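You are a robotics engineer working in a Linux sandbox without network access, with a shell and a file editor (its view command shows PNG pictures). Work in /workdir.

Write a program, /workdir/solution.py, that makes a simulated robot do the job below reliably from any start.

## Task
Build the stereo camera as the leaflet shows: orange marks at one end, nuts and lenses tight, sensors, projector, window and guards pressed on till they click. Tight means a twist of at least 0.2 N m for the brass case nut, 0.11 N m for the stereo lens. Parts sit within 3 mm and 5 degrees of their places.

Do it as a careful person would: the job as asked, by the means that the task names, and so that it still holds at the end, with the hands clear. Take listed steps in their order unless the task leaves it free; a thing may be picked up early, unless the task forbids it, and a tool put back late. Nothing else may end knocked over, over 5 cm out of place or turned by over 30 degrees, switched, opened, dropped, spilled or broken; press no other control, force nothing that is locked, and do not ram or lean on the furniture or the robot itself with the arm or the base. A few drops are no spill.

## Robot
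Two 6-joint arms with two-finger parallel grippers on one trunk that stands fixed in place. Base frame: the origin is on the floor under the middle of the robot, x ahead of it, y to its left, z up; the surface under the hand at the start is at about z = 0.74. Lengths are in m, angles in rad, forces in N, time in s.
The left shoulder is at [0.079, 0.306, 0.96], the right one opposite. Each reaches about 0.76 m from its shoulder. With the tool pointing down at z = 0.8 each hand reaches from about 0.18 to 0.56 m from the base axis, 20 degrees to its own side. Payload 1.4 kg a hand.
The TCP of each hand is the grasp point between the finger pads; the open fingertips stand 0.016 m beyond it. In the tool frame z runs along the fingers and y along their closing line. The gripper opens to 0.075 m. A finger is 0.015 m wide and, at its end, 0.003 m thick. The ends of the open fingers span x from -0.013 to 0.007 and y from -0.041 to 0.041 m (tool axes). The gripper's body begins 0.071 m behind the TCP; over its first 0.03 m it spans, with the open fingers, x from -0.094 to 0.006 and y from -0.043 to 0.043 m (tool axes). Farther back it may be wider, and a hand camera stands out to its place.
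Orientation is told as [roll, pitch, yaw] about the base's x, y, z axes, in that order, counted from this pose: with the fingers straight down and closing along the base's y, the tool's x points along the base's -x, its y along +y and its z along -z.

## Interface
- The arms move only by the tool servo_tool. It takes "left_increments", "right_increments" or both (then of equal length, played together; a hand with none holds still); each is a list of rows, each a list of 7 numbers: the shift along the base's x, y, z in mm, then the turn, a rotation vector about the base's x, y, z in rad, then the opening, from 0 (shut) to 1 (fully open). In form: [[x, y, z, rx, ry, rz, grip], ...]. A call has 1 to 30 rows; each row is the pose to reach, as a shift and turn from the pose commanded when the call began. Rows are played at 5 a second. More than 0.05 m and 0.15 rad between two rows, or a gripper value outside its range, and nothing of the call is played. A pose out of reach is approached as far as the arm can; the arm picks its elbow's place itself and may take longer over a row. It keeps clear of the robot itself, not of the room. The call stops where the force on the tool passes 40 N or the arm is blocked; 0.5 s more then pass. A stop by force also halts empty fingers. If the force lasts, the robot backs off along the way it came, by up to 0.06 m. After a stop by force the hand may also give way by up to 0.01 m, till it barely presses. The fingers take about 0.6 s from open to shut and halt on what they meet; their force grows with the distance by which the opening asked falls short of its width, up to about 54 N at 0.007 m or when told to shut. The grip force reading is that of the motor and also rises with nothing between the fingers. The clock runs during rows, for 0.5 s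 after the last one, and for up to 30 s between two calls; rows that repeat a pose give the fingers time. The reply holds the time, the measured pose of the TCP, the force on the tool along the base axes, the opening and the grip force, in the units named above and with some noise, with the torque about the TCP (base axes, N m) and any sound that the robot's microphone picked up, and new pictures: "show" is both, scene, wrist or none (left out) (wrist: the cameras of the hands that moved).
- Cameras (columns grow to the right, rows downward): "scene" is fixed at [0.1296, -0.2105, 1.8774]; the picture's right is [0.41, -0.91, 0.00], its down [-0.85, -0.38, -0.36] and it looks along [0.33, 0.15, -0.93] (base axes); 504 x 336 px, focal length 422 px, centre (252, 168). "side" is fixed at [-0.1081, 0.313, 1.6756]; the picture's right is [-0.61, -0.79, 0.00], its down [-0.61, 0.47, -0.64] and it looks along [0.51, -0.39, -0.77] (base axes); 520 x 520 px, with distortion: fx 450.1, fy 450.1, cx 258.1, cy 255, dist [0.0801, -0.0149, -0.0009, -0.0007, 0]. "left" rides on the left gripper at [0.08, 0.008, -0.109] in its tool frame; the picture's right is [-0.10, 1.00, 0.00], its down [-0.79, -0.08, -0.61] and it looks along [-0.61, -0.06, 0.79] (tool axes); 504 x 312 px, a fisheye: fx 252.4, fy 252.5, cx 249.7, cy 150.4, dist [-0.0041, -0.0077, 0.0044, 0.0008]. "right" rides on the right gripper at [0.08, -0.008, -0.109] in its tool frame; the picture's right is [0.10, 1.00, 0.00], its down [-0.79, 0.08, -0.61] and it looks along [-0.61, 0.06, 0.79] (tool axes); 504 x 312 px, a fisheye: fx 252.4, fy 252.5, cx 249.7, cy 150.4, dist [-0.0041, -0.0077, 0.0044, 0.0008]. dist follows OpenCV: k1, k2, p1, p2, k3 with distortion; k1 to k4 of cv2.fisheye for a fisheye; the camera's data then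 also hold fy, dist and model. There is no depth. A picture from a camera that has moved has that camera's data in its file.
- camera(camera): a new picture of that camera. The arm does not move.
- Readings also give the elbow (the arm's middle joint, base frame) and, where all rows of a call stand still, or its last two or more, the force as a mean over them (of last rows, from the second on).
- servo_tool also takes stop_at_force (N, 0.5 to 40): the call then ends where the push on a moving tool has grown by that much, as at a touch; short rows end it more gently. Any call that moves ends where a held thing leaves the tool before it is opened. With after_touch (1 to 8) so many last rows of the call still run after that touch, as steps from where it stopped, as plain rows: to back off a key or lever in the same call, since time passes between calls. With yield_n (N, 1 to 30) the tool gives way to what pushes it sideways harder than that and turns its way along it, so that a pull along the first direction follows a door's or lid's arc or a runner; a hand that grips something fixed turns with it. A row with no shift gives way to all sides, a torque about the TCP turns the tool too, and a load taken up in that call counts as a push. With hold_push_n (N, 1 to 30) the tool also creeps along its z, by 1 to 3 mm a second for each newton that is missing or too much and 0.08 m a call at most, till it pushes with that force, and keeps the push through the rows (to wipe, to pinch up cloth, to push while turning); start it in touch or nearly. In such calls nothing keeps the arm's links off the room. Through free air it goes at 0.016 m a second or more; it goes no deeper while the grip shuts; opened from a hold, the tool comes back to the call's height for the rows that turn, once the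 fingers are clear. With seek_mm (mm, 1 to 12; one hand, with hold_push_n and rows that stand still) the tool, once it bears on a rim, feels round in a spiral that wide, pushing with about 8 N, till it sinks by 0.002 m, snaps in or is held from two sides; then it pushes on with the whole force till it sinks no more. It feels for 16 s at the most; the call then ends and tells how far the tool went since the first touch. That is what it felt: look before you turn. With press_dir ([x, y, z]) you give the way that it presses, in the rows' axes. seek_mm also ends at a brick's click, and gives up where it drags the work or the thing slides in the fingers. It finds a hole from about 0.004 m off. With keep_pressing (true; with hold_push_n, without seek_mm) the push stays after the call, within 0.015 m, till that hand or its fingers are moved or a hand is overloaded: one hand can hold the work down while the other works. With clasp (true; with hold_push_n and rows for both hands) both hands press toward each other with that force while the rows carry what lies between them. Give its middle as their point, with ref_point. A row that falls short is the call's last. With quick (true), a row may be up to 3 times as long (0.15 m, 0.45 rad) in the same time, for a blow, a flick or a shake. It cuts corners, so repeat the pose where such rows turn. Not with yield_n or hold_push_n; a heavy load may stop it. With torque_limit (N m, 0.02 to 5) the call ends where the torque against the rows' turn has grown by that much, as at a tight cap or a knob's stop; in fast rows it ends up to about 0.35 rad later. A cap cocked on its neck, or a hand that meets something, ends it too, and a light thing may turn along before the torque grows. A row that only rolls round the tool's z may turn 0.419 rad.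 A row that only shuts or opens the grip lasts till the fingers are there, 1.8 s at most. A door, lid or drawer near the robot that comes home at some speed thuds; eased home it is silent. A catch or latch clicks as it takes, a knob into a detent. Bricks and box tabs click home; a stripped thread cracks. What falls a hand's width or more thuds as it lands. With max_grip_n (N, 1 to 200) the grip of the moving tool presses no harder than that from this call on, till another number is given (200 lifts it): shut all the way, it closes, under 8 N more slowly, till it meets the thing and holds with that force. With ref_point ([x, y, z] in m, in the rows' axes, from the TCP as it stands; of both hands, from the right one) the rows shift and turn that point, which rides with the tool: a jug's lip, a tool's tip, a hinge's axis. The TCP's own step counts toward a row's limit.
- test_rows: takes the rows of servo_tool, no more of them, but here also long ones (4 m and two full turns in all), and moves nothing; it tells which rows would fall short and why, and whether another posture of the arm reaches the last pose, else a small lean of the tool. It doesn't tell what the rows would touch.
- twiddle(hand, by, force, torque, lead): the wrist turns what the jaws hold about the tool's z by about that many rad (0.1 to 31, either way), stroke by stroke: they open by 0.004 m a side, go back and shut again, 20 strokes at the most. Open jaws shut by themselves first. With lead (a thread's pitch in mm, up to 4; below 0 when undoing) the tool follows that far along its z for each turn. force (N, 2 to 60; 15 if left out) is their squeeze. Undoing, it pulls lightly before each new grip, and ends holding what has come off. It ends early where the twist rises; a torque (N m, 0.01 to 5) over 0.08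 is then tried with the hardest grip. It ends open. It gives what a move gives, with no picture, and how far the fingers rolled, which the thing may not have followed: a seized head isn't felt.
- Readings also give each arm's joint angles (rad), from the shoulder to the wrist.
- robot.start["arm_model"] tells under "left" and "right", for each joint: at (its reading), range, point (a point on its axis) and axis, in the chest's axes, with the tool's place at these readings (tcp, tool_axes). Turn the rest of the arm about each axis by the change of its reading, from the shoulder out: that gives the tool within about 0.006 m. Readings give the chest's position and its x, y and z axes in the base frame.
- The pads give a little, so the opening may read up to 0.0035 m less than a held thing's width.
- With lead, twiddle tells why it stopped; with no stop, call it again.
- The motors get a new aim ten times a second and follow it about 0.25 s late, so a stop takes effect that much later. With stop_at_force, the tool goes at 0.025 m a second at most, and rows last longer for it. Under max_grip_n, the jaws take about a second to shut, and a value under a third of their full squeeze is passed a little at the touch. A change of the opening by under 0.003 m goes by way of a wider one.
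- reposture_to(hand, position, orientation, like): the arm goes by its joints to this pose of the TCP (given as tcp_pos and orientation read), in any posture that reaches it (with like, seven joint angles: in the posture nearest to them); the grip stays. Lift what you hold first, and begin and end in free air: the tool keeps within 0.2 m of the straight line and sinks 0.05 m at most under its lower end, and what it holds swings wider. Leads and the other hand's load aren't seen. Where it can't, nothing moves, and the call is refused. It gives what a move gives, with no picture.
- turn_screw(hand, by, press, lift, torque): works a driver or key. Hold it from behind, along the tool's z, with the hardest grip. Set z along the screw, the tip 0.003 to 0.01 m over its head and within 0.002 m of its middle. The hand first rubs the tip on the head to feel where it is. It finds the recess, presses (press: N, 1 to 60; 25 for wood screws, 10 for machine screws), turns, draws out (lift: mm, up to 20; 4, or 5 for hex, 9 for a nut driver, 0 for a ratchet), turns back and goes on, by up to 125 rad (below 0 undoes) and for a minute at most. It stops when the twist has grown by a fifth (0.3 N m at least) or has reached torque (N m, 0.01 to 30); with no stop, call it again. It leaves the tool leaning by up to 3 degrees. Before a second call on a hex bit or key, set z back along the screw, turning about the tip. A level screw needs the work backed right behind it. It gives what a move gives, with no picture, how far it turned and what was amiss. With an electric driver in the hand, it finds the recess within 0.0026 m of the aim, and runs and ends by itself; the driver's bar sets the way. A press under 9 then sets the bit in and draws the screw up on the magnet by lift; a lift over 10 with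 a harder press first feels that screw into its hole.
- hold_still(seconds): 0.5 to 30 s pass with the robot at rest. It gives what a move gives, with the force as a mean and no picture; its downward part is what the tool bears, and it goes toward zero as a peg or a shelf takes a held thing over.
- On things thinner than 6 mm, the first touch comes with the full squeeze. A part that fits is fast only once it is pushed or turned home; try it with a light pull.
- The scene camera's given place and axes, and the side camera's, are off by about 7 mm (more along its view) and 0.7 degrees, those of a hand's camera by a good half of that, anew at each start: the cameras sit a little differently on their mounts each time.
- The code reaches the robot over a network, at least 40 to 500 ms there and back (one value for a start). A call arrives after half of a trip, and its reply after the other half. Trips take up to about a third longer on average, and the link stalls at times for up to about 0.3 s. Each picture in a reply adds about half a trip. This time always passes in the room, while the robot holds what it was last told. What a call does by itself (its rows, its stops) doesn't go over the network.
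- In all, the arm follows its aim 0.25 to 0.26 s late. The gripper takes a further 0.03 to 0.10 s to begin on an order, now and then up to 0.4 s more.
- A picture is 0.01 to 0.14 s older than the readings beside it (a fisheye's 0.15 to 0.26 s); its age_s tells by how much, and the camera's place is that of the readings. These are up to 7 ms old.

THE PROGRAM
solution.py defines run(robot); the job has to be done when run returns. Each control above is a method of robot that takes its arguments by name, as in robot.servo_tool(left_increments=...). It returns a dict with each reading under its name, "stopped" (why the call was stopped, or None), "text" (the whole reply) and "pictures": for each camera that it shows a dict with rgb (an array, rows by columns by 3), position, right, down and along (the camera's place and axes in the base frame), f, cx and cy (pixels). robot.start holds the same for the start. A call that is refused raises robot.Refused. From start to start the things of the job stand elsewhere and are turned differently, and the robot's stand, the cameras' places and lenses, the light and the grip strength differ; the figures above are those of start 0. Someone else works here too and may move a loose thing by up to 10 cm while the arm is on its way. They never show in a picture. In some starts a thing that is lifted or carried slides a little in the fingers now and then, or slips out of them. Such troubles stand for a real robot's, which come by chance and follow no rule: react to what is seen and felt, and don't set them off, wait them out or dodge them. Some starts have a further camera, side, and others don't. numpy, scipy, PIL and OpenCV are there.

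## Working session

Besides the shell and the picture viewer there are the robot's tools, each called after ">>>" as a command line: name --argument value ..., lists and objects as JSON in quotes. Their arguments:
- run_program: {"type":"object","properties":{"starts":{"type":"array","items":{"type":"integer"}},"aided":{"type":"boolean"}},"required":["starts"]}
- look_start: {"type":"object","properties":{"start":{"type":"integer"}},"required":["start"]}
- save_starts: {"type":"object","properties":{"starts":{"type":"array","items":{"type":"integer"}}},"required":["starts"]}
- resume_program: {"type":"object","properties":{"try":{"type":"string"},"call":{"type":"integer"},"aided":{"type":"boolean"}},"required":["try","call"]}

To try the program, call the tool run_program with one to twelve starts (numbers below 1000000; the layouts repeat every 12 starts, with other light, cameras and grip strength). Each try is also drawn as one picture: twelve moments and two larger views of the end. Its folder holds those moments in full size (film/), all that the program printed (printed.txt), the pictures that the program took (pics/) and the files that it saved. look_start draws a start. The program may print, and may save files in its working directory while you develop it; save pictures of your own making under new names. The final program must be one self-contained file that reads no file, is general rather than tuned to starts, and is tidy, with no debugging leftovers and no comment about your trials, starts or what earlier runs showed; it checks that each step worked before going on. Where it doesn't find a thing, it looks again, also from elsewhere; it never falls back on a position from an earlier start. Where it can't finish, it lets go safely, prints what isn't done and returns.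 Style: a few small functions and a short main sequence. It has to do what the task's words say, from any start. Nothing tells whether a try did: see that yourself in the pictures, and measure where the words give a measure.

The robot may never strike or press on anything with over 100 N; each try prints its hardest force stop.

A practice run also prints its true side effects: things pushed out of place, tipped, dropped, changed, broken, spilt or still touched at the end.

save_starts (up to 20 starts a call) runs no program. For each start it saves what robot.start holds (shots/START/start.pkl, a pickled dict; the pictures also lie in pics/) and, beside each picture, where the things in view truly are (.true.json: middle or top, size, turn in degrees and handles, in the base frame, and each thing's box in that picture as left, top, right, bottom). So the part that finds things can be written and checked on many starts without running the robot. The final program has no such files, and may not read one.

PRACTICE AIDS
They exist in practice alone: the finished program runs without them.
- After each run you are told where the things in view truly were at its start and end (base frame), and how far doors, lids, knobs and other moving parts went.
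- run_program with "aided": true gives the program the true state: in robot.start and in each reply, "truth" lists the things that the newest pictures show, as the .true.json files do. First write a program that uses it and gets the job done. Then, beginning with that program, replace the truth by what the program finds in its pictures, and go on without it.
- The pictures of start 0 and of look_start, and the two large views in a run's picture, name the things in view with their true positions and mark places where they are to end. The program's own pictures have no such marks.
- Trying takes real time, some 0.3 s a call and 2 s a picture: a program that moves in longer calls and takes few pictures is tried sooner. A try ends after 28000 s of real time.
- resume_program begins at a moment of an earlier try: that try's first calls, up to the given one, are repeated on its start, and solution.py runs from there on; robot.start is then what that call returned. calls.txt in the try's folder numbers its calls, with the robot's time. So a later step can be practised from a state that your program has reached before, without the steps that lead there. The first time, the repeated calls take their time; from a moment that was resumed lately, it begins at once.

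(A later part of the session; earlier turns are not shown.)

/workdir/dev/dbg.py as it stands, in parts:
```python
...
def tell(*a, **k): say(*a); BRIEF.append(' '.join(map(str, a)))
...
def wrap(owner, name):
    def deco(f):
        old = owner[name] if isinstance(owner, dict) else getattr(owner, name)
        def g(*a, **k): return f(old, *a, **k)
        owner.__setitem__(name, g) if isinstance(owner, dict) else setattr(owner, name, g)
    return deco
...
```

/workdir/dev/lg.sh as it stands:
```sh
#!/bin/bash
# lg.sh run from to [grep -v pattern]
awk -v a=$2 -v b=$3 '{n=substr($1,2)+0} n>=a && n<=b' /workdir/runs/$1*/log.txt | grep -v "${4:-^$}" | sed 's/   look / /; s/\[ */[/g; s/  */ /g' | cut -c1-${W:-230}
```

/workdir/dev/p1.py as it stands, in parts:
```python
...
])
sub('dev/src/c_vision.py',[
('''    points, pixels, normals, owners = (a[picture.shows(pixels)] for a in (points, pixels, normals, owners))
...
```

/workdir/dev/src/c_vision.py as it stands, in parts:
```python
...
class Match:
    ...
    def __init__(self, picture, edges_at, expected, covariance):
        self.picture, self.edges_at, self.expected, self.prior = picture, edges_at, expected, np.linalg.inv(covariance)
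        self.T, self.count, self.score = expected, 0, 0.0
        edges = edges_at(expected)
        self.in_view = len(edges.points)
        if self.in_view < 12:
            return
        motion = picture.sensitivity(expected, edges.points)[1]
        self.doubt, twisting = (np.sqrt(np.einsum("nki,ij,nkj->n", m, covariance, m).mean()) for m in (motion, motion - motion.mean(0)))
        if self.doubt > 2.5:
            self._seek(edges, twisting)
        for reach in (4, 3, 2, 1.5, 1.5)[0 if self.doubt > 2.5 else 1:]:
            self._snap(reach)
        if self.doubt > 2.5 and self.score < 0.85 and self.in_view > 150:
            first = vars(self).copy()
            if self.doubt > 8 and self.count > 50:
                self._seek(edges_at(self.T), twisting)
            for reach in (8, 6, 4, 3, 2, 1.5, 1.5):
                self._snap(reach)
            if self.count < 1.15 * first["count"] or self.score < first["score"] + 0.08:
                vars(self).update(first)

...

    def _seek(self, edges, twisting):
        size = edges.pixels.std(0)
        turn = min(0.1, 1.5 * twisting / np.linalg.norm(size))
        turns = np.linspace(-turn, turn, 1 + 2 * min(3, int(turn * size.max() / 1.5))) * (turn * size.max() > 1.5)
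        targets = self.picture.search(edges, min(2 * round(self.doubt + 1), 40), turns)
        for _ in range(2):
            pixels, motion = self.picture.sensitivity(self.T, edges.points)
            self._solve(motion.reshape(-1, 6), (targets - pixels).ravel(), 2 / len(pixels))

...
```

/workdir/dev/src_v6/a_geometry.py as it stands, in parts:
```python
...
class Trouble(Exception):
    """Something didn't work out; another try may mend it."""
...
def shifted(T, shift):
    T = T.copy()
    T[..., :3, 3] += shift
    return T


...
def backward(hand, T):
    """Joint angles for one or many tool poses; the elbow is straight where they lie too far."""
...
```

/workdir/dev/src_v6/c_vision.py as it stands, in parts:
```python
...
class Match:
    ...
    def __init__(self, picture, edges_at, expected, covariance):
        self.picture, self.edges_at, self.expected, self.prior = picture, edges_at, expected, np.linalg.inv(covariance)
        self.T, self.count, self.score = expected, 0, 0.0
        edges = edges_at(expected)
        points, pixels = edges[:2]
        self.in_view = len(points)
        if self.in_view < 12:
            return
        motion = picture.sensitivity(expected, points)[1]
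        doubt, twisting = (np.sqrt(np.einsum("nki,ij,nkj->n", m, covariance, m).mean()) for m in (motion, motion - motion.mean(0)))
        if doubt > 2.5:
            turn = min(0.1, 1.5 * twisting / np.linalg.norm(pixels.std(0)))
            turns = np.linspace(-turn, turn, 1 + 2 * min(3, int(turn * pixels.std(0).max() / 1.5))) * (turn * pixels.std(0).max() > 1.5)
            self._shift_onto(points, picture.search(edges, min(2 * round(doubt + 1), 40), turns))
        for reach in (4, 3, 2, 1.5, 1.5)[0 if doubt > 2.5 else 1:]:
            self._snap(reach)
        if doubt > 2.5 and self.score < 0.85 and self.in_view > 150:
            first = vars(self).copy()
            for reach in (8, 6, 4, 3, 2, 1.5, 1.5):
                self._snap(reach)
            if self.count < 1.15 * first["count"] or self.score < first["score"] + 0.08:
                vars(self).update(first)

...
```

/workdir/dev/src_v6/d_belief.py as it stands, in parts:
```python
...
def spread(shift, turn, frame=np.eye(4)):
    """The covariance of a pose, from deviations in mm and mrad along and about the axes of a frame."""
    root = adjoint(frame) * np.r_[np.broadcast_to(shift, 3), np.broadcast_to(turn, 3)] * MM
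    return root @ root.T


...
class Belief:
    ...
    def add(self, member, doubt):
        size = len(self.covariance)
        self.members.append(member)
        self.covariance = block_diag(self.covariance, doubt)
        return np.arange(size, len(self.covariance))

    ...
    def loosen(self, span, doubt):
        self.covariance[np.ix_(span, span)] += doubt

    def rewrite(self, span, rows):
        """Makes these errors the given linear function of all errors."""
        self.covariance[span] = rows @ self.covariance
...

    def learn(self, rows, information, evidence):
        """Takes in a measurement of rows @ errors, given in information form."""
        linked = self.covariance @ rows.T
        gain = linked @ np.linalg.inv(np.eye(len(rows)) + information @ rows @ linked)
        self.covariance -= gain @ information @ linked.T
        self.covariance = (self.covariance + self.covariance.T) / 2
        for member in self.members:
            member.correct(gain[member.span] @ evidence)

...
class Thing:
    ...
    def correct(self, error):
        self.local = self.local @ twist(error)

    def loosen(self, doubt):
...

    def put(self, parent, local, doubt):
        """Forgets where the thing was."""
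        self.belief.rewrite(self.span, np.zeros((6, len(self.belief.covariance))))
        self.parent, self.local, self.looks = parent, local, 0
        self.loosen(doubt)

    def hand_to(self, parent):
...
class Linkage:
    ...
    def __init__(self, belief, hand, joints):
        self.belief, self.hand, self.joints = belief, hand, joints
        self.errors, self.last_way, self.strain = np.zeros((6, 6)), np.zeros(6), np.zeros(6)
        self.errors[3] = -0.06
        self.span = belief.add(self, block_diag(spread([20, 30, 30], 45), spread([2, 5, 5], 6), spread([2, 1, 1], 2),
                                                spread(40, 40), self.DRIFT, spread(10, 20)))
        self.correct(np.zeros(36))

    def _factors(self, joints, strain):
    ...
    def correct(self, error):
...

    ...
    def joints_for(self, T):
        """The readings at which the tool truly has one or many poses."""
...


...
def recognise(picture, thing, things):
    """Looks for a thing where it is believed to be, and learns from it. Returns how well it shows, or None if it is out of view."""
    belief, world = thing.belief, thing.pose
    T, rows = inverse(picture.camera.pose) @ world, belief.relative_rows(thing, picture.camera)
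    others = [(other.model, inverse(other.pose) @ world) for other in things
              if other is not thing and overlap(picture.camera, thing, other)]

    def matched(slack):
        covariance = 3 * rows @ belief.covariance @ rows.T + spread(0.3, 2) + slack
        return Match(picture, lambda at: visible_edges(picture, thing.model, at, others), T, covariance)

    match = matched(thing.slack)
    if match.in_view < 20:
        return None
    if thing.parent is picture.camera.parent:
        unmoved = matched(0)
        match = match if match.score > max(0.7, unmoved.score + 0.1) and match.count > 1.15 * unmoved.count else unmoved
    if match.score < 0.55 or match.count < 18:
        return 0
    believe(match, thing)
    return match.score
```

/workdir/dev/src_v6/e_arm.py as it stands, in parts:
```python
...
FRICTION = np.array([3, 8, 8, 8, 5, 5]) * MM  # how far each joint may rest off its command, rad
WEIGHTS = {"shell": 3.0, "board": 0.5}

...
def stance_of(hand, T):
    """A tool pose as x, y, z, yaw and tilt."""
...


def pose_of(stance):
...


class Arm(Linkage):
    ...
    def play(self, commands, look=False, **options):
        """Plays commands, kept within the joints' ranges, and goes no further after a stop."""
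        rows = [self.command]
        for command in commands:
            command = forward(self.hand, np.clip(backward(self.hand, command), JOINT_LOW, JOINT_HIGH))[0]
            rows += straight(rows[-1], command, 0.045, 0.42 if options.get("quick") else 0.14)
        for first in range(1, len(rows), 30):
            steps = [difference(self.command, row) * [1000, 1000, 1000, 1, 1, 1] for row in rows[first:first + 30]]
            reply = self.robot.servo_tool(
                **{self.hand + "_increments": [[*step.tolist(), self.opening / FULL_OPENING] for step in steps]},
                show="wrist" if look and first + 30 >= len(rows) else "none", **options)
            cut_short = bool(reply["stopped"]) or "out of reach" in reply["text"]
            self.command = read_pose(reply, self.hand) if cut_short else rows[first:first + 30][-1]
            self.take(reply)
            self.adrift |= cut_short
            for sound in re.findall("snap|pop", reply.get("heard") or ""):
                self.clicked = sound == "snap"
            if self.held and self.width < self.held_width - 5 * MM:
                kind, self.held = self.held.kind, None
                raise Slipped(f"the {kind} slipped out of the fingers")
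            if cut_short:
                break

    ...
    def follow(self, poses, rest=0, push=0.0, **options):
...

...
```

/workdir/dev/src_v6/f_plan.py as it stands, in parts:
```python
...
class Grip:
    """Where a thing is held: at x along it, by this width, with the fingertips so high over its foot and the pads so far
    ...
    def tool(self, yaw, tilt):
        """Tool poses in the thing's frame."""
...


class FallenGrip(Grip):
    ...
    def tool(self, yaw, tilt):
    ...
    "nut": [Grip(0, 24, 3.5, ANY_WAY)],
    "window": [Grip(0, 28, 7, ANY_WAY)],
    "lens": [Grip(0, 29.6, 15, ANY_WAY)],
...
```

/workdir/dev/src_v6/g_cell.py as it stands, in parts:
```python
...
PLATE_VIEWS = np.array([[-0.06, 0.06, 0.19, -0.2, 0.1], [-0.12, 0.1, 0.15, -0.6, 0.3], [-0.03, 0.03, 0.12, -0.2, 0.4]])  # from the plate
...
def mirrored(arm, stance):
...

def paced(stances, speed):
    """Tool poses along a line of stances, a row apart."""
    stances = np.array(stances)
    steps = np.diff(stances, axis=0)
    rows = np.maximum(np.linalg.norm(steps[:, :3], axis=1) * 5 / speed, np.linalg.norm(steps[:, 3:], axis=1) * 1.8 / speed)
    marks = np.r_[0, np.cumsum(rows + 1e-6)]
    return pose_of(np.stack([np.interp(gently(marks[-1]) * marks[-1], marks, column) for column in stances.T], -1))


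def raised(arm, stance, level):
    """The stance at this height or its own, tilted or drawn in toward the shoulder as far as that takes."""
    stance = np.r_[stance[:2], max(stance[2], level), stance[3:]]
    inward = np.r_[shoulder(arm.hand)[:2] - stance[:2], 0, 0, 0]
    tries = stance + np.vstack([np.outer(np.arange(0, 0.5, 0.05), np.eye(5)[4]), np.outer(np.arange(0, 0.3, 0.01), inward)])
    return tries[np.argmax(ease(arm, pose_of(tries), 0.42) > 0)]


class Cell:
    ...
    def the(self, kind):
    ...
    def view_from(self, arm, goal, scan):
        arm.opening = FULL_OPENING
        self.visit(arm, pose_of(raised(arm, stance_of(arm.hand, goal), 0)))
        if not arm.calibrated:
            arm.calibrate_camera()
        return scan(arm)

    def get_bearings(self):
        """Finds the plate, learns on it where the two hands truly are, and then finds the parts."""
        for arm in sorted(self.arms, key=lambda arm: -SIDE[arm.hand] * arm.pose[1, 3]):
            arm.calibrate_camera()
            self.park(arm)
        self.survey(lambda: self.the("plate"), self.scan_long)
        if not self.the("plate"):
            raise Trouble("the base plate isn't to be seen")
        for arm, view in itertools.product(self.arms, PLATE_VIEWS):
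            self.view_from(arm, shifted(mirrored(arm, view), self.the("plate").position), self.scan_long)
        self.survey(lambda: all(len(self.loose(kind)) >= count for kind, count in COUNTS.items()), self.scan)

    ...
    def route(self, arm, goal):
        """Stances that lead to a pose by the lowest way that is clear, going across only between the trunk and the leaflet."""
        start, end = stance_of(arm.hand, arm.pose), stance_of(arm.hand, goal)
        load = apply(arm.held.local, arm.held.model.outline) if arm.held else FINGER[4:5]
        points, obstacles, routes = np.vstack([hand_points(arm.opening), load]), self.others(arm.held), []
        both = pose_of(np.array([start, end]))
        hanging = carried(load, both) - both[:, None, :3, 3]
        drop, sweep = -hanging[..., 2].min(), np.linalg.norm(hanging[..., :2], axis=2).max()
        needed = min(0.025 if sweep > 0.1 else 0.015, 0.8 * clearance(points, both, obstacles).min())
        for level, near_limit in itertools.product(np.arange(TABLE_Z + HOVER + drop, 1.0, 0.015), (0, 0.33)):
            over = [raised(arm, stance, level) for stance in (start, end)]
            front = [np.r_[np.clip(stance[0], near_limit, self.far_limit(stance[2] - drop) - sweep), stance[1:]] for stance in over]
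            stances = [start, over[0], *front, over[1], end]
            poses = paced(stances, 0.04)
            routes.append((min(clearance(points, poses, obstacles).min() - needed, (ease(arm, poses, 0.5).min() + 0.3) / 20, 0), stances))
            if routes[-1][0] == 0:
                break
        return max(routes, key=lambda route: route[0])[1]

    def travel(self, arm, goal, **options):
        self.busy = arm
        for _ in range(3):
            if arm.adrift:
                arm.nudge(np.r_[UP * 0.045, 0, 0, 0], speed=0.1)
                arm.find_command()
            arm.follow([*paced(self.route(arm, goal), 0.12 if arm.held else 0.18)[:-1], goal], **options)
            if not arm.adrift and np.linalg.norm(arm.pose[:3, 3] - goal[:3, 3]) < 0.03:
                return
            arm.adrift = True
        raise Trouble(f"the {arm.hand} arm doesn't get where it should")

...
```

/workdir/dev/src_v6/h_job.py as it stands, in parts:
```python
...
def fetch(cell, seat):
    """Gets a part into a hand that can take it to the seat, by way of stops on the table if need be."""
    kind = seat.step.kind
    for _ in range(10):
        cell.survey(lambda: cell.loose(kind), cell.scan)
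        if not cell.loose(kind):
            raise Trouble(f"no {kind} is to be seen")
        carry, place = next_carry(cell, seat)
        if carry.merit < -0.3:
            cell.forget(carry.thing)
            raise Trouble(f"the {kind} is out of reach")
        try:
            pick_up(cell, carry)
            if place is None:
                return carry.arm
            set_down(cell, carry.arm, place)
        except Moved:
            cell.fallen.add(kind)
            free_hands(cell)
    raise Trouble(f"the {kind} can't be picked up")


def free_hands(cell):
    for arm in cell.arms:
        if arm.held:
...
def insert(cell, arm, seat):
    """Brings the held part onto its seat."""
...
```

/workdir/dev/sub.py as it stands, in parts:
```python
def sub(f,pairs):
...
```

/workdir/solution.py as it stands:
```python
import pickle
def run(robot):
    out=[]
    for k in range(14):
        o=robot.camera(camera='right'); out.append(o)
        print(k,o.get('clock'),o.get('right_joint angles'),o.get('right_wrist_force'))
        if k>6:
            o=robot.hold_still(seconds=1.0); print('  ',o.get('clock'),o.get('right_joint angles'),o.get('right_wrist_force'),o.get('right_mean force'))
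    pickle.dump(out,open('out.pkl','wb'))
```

View /workdir/view/a.png

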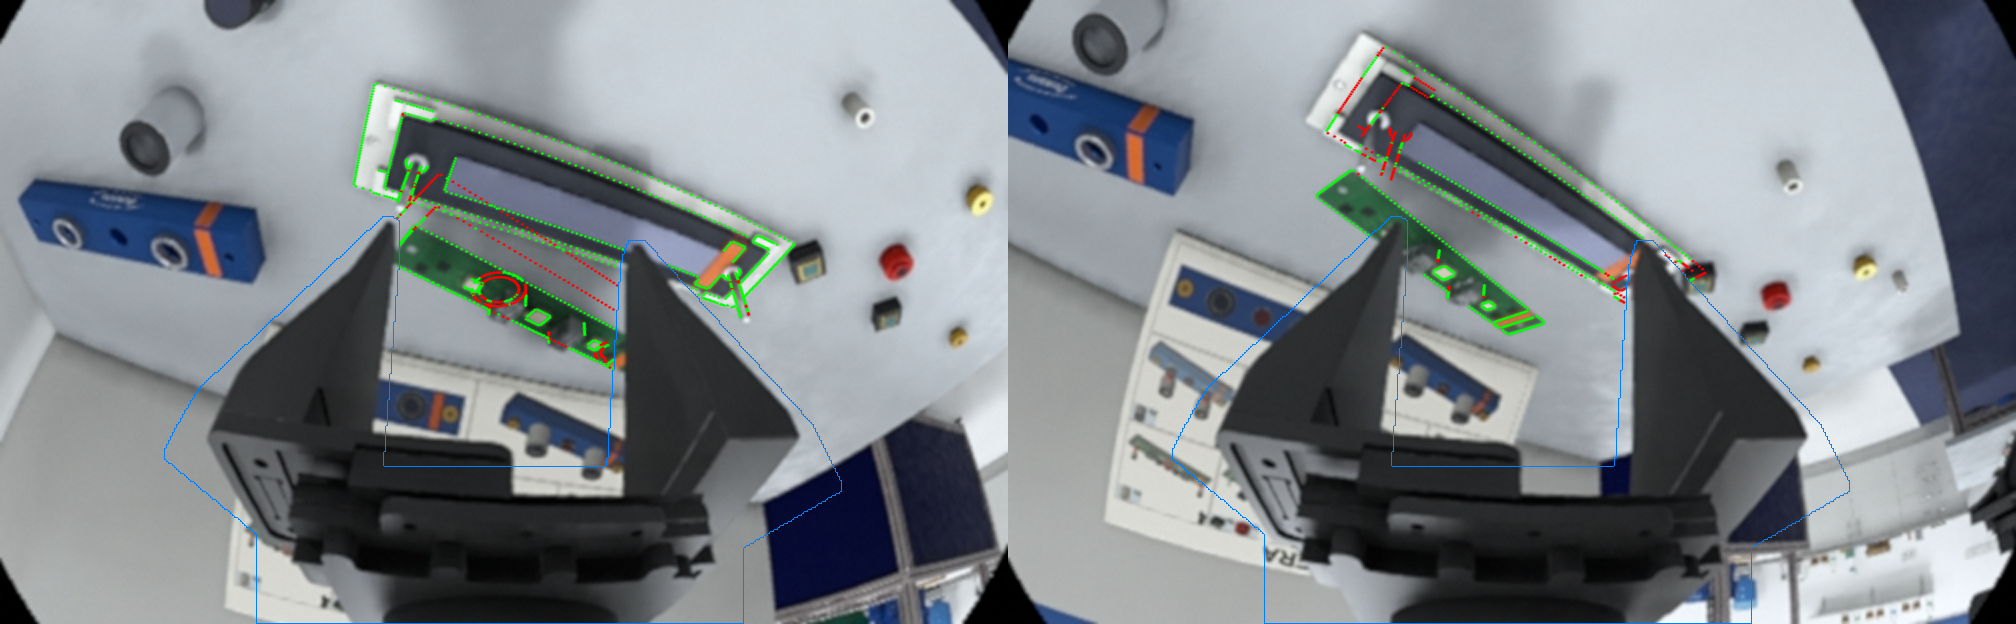

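```bash
cd /workdir; python - <<'E'
import sys; sys.path.insert(0,'dev')
from sub import sub
sub('c_vision.py',[('''            self._seek(edges, twisting)
''','''            self._seek(edges, self.doubt, twisting)
'''),('''            if self.doubt > 8 and self.count > 50:
                self._seek(edges_at(self.T), twisting)
''','''            if self.doubt > 4 and self.count > 100:
                self._seek(edges_at(self.T), max(self.doubt, 10), twisting)
'''),('def _seek(self, edges, twisting):','def _seek(self, edges, doubt, twisting):'),('round(self.doubt + 1)','round(doubt + 1)')])
sub('d_belief.py',[('''    if match.score < 0.55 or match.count < 18:
''','''    if match.score < (0.72 if thing.fast and match.doubt > 4 else 0.55) or match.count < 18:
'''),('''        self.errors, self.last_way, self.strain = np.zeros((6, 6)), np.zeros(6), np.zeros(6)
        self.errors[3] = -0.06
        self.span = belief.add(self, block_diag(spread([20, 30, 30], 45), spread([2, 5, 5], 6), spread([2, 1, 1], 2),
                                                spread(40, 40), self.DRIFT, spread(10, 20)))
        self.correct(np.zeros(36))
''','''        self.span, self.last_way, self.strain = belief.add(self, np.zeros((36, 36))), np.zeros(6), np.zeros(6)
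        self.unlearn()

    def unlearn(self):
        self.errors = np.outer([0, 0, 0, -0.06, 0, 0], np.ones(6))
        self.belief.reset(self.span, block_diag(spread([20, 30, 30], 45), spread([2, 5, 5], 6), spread([2, 1, 1], 2),
                                                spread(40, 40), self.DRIFT, spread(10, 20)))
        self.correct(np.zeros(36))
'''),('''    def learn(self, rows''','''    def reset(self, span, doubt):
        self.rewrite(span, np.zeros((len(span), len(self.covariance))))
        self.loosen(span, doubt)

    def learn(self, rows'''),('''        self.belief.rewrite(self.span, np.zeros((6, len(self.belief.covariance))))
        self.parent, self.local, self.looks = parent, local, 0
        self.loosen(doubt)
''','''        self.belief.reset(self.span, doubt)
        self.parent, self.local, self.looks = parent, local, 0
''')])
sub('e_arm.py',[('''        for first in range(1, len(rows), 30):
''','''        if look and backward(self.hand, np.array(rows))[:, 2].min() < SWAYING_ELBOW:
            rows += rows[-1:] * 12
        for first in range(1, len(rows), 30):
'''),('''WEIGHTS = {''','''SWAYING_ELBOW = 0.6  # with its elbow straighter than this, an arm sways for seconds
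WEIGHTS = {''')])
sub('f_plan.py',[('"window": [Grip(0, 28, 7,','"window": [Grip(0, 28, 8,')])
sub('g_cell.py',[('''def paced(stances, speed):
    """Tool poses along a line of stances, a row apart."""
    stances = np.array(stances)
    steps = np.diff(stances, axis=0)
    rows = np.maximum(np.linalg.norm(steps[:, :3], axis=1) * 5 / speed, np.linalg.norm(steps[:, 3:], axis=1) * 1.8 / speed)
    marks = np.r_[0, np.cumsum(rows + 1e-6)]
''','''def paced(arm, stances, speed):
    """Tool poses along a line of stances, a row apart."""
    stances = np.vstack([np.linspace(a, b, 12) for a, b in zip(stances, stances[1:])])
    steps, bends = np.diff(stances, axis=0), np.diff(arm.joints_for(pose_of(stances))[:, 2])
    rows = np.max([5 * np.linalg.norm(steps[:, :3], axis=1), 1.8 * np.linalg.norm(steps[:, 3:], axis=1), 1.5 * np.abs(bends)], 0) / speed
    marks = np.r_[0, np.cumsum(rows + 1e-6)]
'''),('def raised(arm, stance, level):','def raised(arm, stance, level, bend=0.42):'),('pose_of(tries), 0.42)','pose_of(tries), bend)'),
('stance_of(arm.hand, goal), 0)))','stance_of(arm.hand, goal), 0, 0.7)))'),('paced(stances, 0.04)','paced(arm, stances, 0.04)'),('paced(self.route','paced(arm, self.route'),
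('''        for arm, view in itertools.product(self.arms, PLATE_VIEWS):
            self.view_from(arm, shifted(mirrored(arm, view), self.the("plate").position), self.scan_long)
''','''        for arm in self.arms:
            self.locate(arm)
'''),('''    def get_bearings(self):
        """Finds the plate, learns on it where the two hands truly are, and then finds the parts."""
''','''    def locate(self, arm):
        """Learns on the plate where the hand truly is, from scratch if the pictures don't bear out what is believed."""
        plate = self.the("plate")
        for _ in range(3):
            found = [self.view_from(arm, shifted(mirrored(arm, view), plate.position), self.scan_long) for view in PLATE_VIEWS]
            if found[1].get(plate) and found[2].get(plate):
                return
            arm.unlearn()
        raise Trouble(f"the {arm.hand} hand's camera doesn't make out the base plate")

    def get_bearings(self):
        """Finds the plate, the two hands and then the parts."""
''')])
sub('h_job.py',[('''            free_hands(cell)
            return action(cell, *arguments)
''','''            free_hands(cell)
            if tries_left == 3 and cell.the("plate"):
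                for arm in cell.arms:
                    cell.locate(arm)
            return action(cell, *arguments)
''')])
E
time python dev/replay.py 11 017_start55 025_start85; OMP_NUM_THREADS=1 python dev/mock.py 7 0
```

```text
017_start55 3l:97 4l:97 5l:96 6l:95/98 8r:97/95 9r:93/96 10r:97/98 | 2.4 8.6
025_start85 3l:97/93 4l:97/95 5l:96/97 6l:96/96 8r:97/90 9r:93/98 10r:97/91 | 3.6 5.0
7 15 <180 src0.1 v0.08> boa:l0.1 sen:l0.8 sen:l0.7 <486 src1.0 v0.28> pro:l0.3{ [-76.  36.] [16. 36.]} spa:l0.9 spa:r0.9 <770 src0.6 v0.39> she:r0.6>(0.47,-0.03,-90) she:l0.4 nut:l0.8[l140] nut:l0.8[r120] len:l0.9[l120] len:r0.9[r110] win:l0.8 gua:r0.8 gua:r0.9
    clock 989 calls 438 pics 222 cpu 23 worst (np.float64(0.001), 'projector', ['let_go', 'persist', 'fit'], 'board', np.float64(0.05), np.int64(0), 3, array([0.57, 0.03, 0.78, 0.28, 0.63]), array([0.57, 0.03, 0.78, 0.28, 0.63]), np.float64(0.0311))
0 15 <238 src1.0 v0.86> boa:l1.0>(0.39,0.10,15) boa:r0.9 sen:r0.8 sen:r0.6 pro:r0.8{ [24. 29.] [116.  29.]} spa:l0.9 spa:r0.9 <670 src0.7 v0.69> she:r0.7>(0.55,-0.44,90) she:r0.8 nut:l0.8[r150] nut:l0.4[r165] len:r0.9[r165] len:r0.9[r165] win:r0.8 gua:r0.9 gua:r0.9
    clock 1026 calls 453 pics 229 cpu 24 worst (np.float64(0.0022), 'sensor', ['let_go', 'persist', 'fit'], 'board', np.float64(0.05), np.int64(0), 3, array([ 0.47, -0.18,  0.78,  0.  ,  0.63]), array([ 0.47, -0.18,  0.78,  0.  ,  0.63]), np.float64(0.032))
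real	0m17.635s
user	0m17.586s
sys	0m0.144s
```

```bash
cd /workdir; python - <<'E'
import sys; sys.path.insert(0,'dev')
from sub import sub
sub('g_cell.py',[('''            found = [self.view_from(arm, shifted(mirrored(arm, view), plate.position), self.scan_long) for view in PLATE_VIEWS]
            if found[1].get(plate) and found[2].get(plate):
                return
''','''            shown = (self.view_from(arm, shifted(mirrored(arm, view), plate.position), self.scan_long).get(plate) for view in PLATE_VIEWS)
            if all(itertools.islice(shown, 1, None)):
                return
''')])
E
grep -h "slipped\|left the tool" runs/01[678]*/log.txt runs/02*/log.txt | wc -l; grep "slipped" runs/01[678]*/log.txt runs/02*/log.txt | cut -c1-120; grep -o "heard: [a-z ,]*" -h runs/02[15]*/log.txt | sort | uniq -c
```

```text
11
runs/018_start66/log.txt:#322 818s <#322 the nut slipped out of the fingers>
runs/018_start67/log.txt:#188 484s <#188 the shell slipped out of the fingers>
runs/025_start88/log.txt:#521 1388s <#521 the lens slipped out of the fingers>
      4 heard: pop
    126 heard: snap
      1 heard: thud
```

```bash
cd /workdir; W=220 dev/lg.sh 018_start66 316 326; echo; W=220 dev/lg.sh 018_start67 183 192; grep -h "left the tool" runs/01[678]*/log.txt runs/02*/log.txt | cut -c1-100; grep -l "left the tool" runs/*/log.txt; grep "thud" runs/*/log.txt | cut -c1-200
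```

```text
#319 811s pick_up r(0.321 0.276 0.759 y69 t43) lag[-1. -0.8 -2.7] F[-2.1 -4.7 0.4] Mz0.05 w39.9 nut B[-303.0 -198.6 0.3 y79.7 t0.0]T[-302 -199 0 y64 t0] nut90/102
#321 815s pick_up r(0.320 0.274 0.791 y69 t42) lag[0.6 3.2 9.8] F[0.6 0. -1.7] Mz0.00 w22.5 nut B[-300.5 -199.8 31.9 y50.1 t1.0]T[-300 -200 32 y64 t1] nut*99/67
#321 815s picked r(0.320 0.274 0.791 y69 t42) lag[0.6 3.2 9.8] F[0.6 0. -1.7] Mz0.00 w22.5 nut B[-300.5 -199.8 31.9 y50.1 t1.0]T[-300 -200 32 y64 t1]
#322 818s !! stopped in row 9 (right hand): the held thing left the tool; the commanded pose is now the measured one stopped in row 9 (right hand): the held thing left the tool; the commanded pose is now the measured one
#322 818s <#322 the nut slipped out of the fingers>
#322 818s forget nut B[-209.1 -154.5 63.2 y39.1 t0.7]T? free_hands
#326 832s scan_long l(0.501 0.205 0.951 y-22 t12) lag[-0.3 -2.5 -1.1] F[-3.7 1.8 -1.6] Mz0.01 w75.2 pla94/239 she89/511 win77/54 nut88/67

#188 484s !! stopped in row 5 (right hand): the held thing left the tool; the commanded pose is now the measured one stopped in row 5 (right hand): the held thing left the tool; the commanded pose is now the measured one
#188 484s <#188 the shell slipped out of the fingers>
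#188 484s forget shell B[24.6 51.5 47.0 y-6.3 t6.6]T[32 10 19 y5 t8] free_hands
#192 498s scan_long l(0.498 0.205 0.951 y-22 t12) lag[1.6 -3. -1.1] F[-3.3 0.9 -1.1] Mz0.02 w74.6 pla61/266 boa!29/30 len96/52 len92/49 pro!3/2 win97/65 sen!44/14 sen!12/6 spa96/46
#390 860s    !! stopped in row 10 (right hand): the held thing left the tool; the commanded pose is 
#398 876s    !! stopped in row 5 (right hand): the held thing left the tool; the commanded pose is n
#403 887s    !! stopped in row 7 (right hand): the held thing left the tool; the commanded pose is n
#408 897s    !! stopped in row 12 (right hand): the held thing left the tool; the commanded pose is 
#415 910s    !! stopped in row 4 (right hand): the held thing left the tool; the commanded pose is n
#322 818s    !! stopped in row 9 (right hand): the held thing left the tool; the commanded pose is n
#188 484s    !! stopped in row 5 (right hand): the held thing left the tool; the commanded pose is n
#521 1388s    !! stopped in row 10 (right hand): the held thing left the tool; the commanded pose is
runs/017_start49/log.txt
runs/018_start66/log.txt
runs/018_start67/log.txt
runs/025_start88/log.txt
runs/021_start72/log.txt:#378 1048s    !! None heard: thud
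```

```bash
cd /workdir; cat > dev/drop.py <<'E'

# ======== fault injection: the test opens the fingers during a carry, to exercise the recovery
DROPS = {}
@wrap(G, 'hover_over')
def _(old, cell, arm, seat):
    if not DROPS:
        rng = np.random.default_rng(int(abs(np.sum(REC.start['left_tcp_pos']) * 1e4 + REC.start['pictures']['left']['rgb'].sum())))
        DROPS.update({k: rng.random() for k in rng.permutation(['sensor', 'projector', 'spacer', 'nut', 'lens', 'window', 'guard', 'shell', 'board'])[:4]}, none=0)
    if seat.step.kind in DROPS:
        r = DROPS.pop(seat.step.kind); thing = arm.held
        poses = list(paced(arm, cell.route(arm, seat.tool(thing, seat.hover)), 0.12))
        k = min(len(poses) - 2, 5 + int(r * 1000) % 4); tip = r < 0.6 and not seat.long
        if tip:
            s = stance_of(arm.hand, poses[2]); s[2] += 0.01; s2 = s.copy(); s2[4] += 0.75
            arm.follow(paced(arm, [stance_of(arm.hand, arm.pose), s, s2], 0.12), rest=1); rest = [pose_of(s2)] * 3
        else:
            arm.follow(poses[:k]); rest = poses[k:k + 3]
        tell(f'[DROP {thing.kind} {"tipped" * tip}]')
        arm.opening = min(0.075, arm.width + 0.02); arm.follow(rest, rest=1)
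        arm.opening = 0; arm.follow([shifted(arm.pose, UP * 0.02)], rest=3)
    old(cell, arm, seat)
E
cat dev/mk.sh; dev/mk.sh; cat dev/drop.py >> solution.py; python -c "import solution"
```

```text
#!/bin/bash
cd /workdir; cat dev/src/[a-y]_*.py dev/dbg.py "$@" > solution.py; python -c "import ast;ast.parse(open('solution.py').read())"
```

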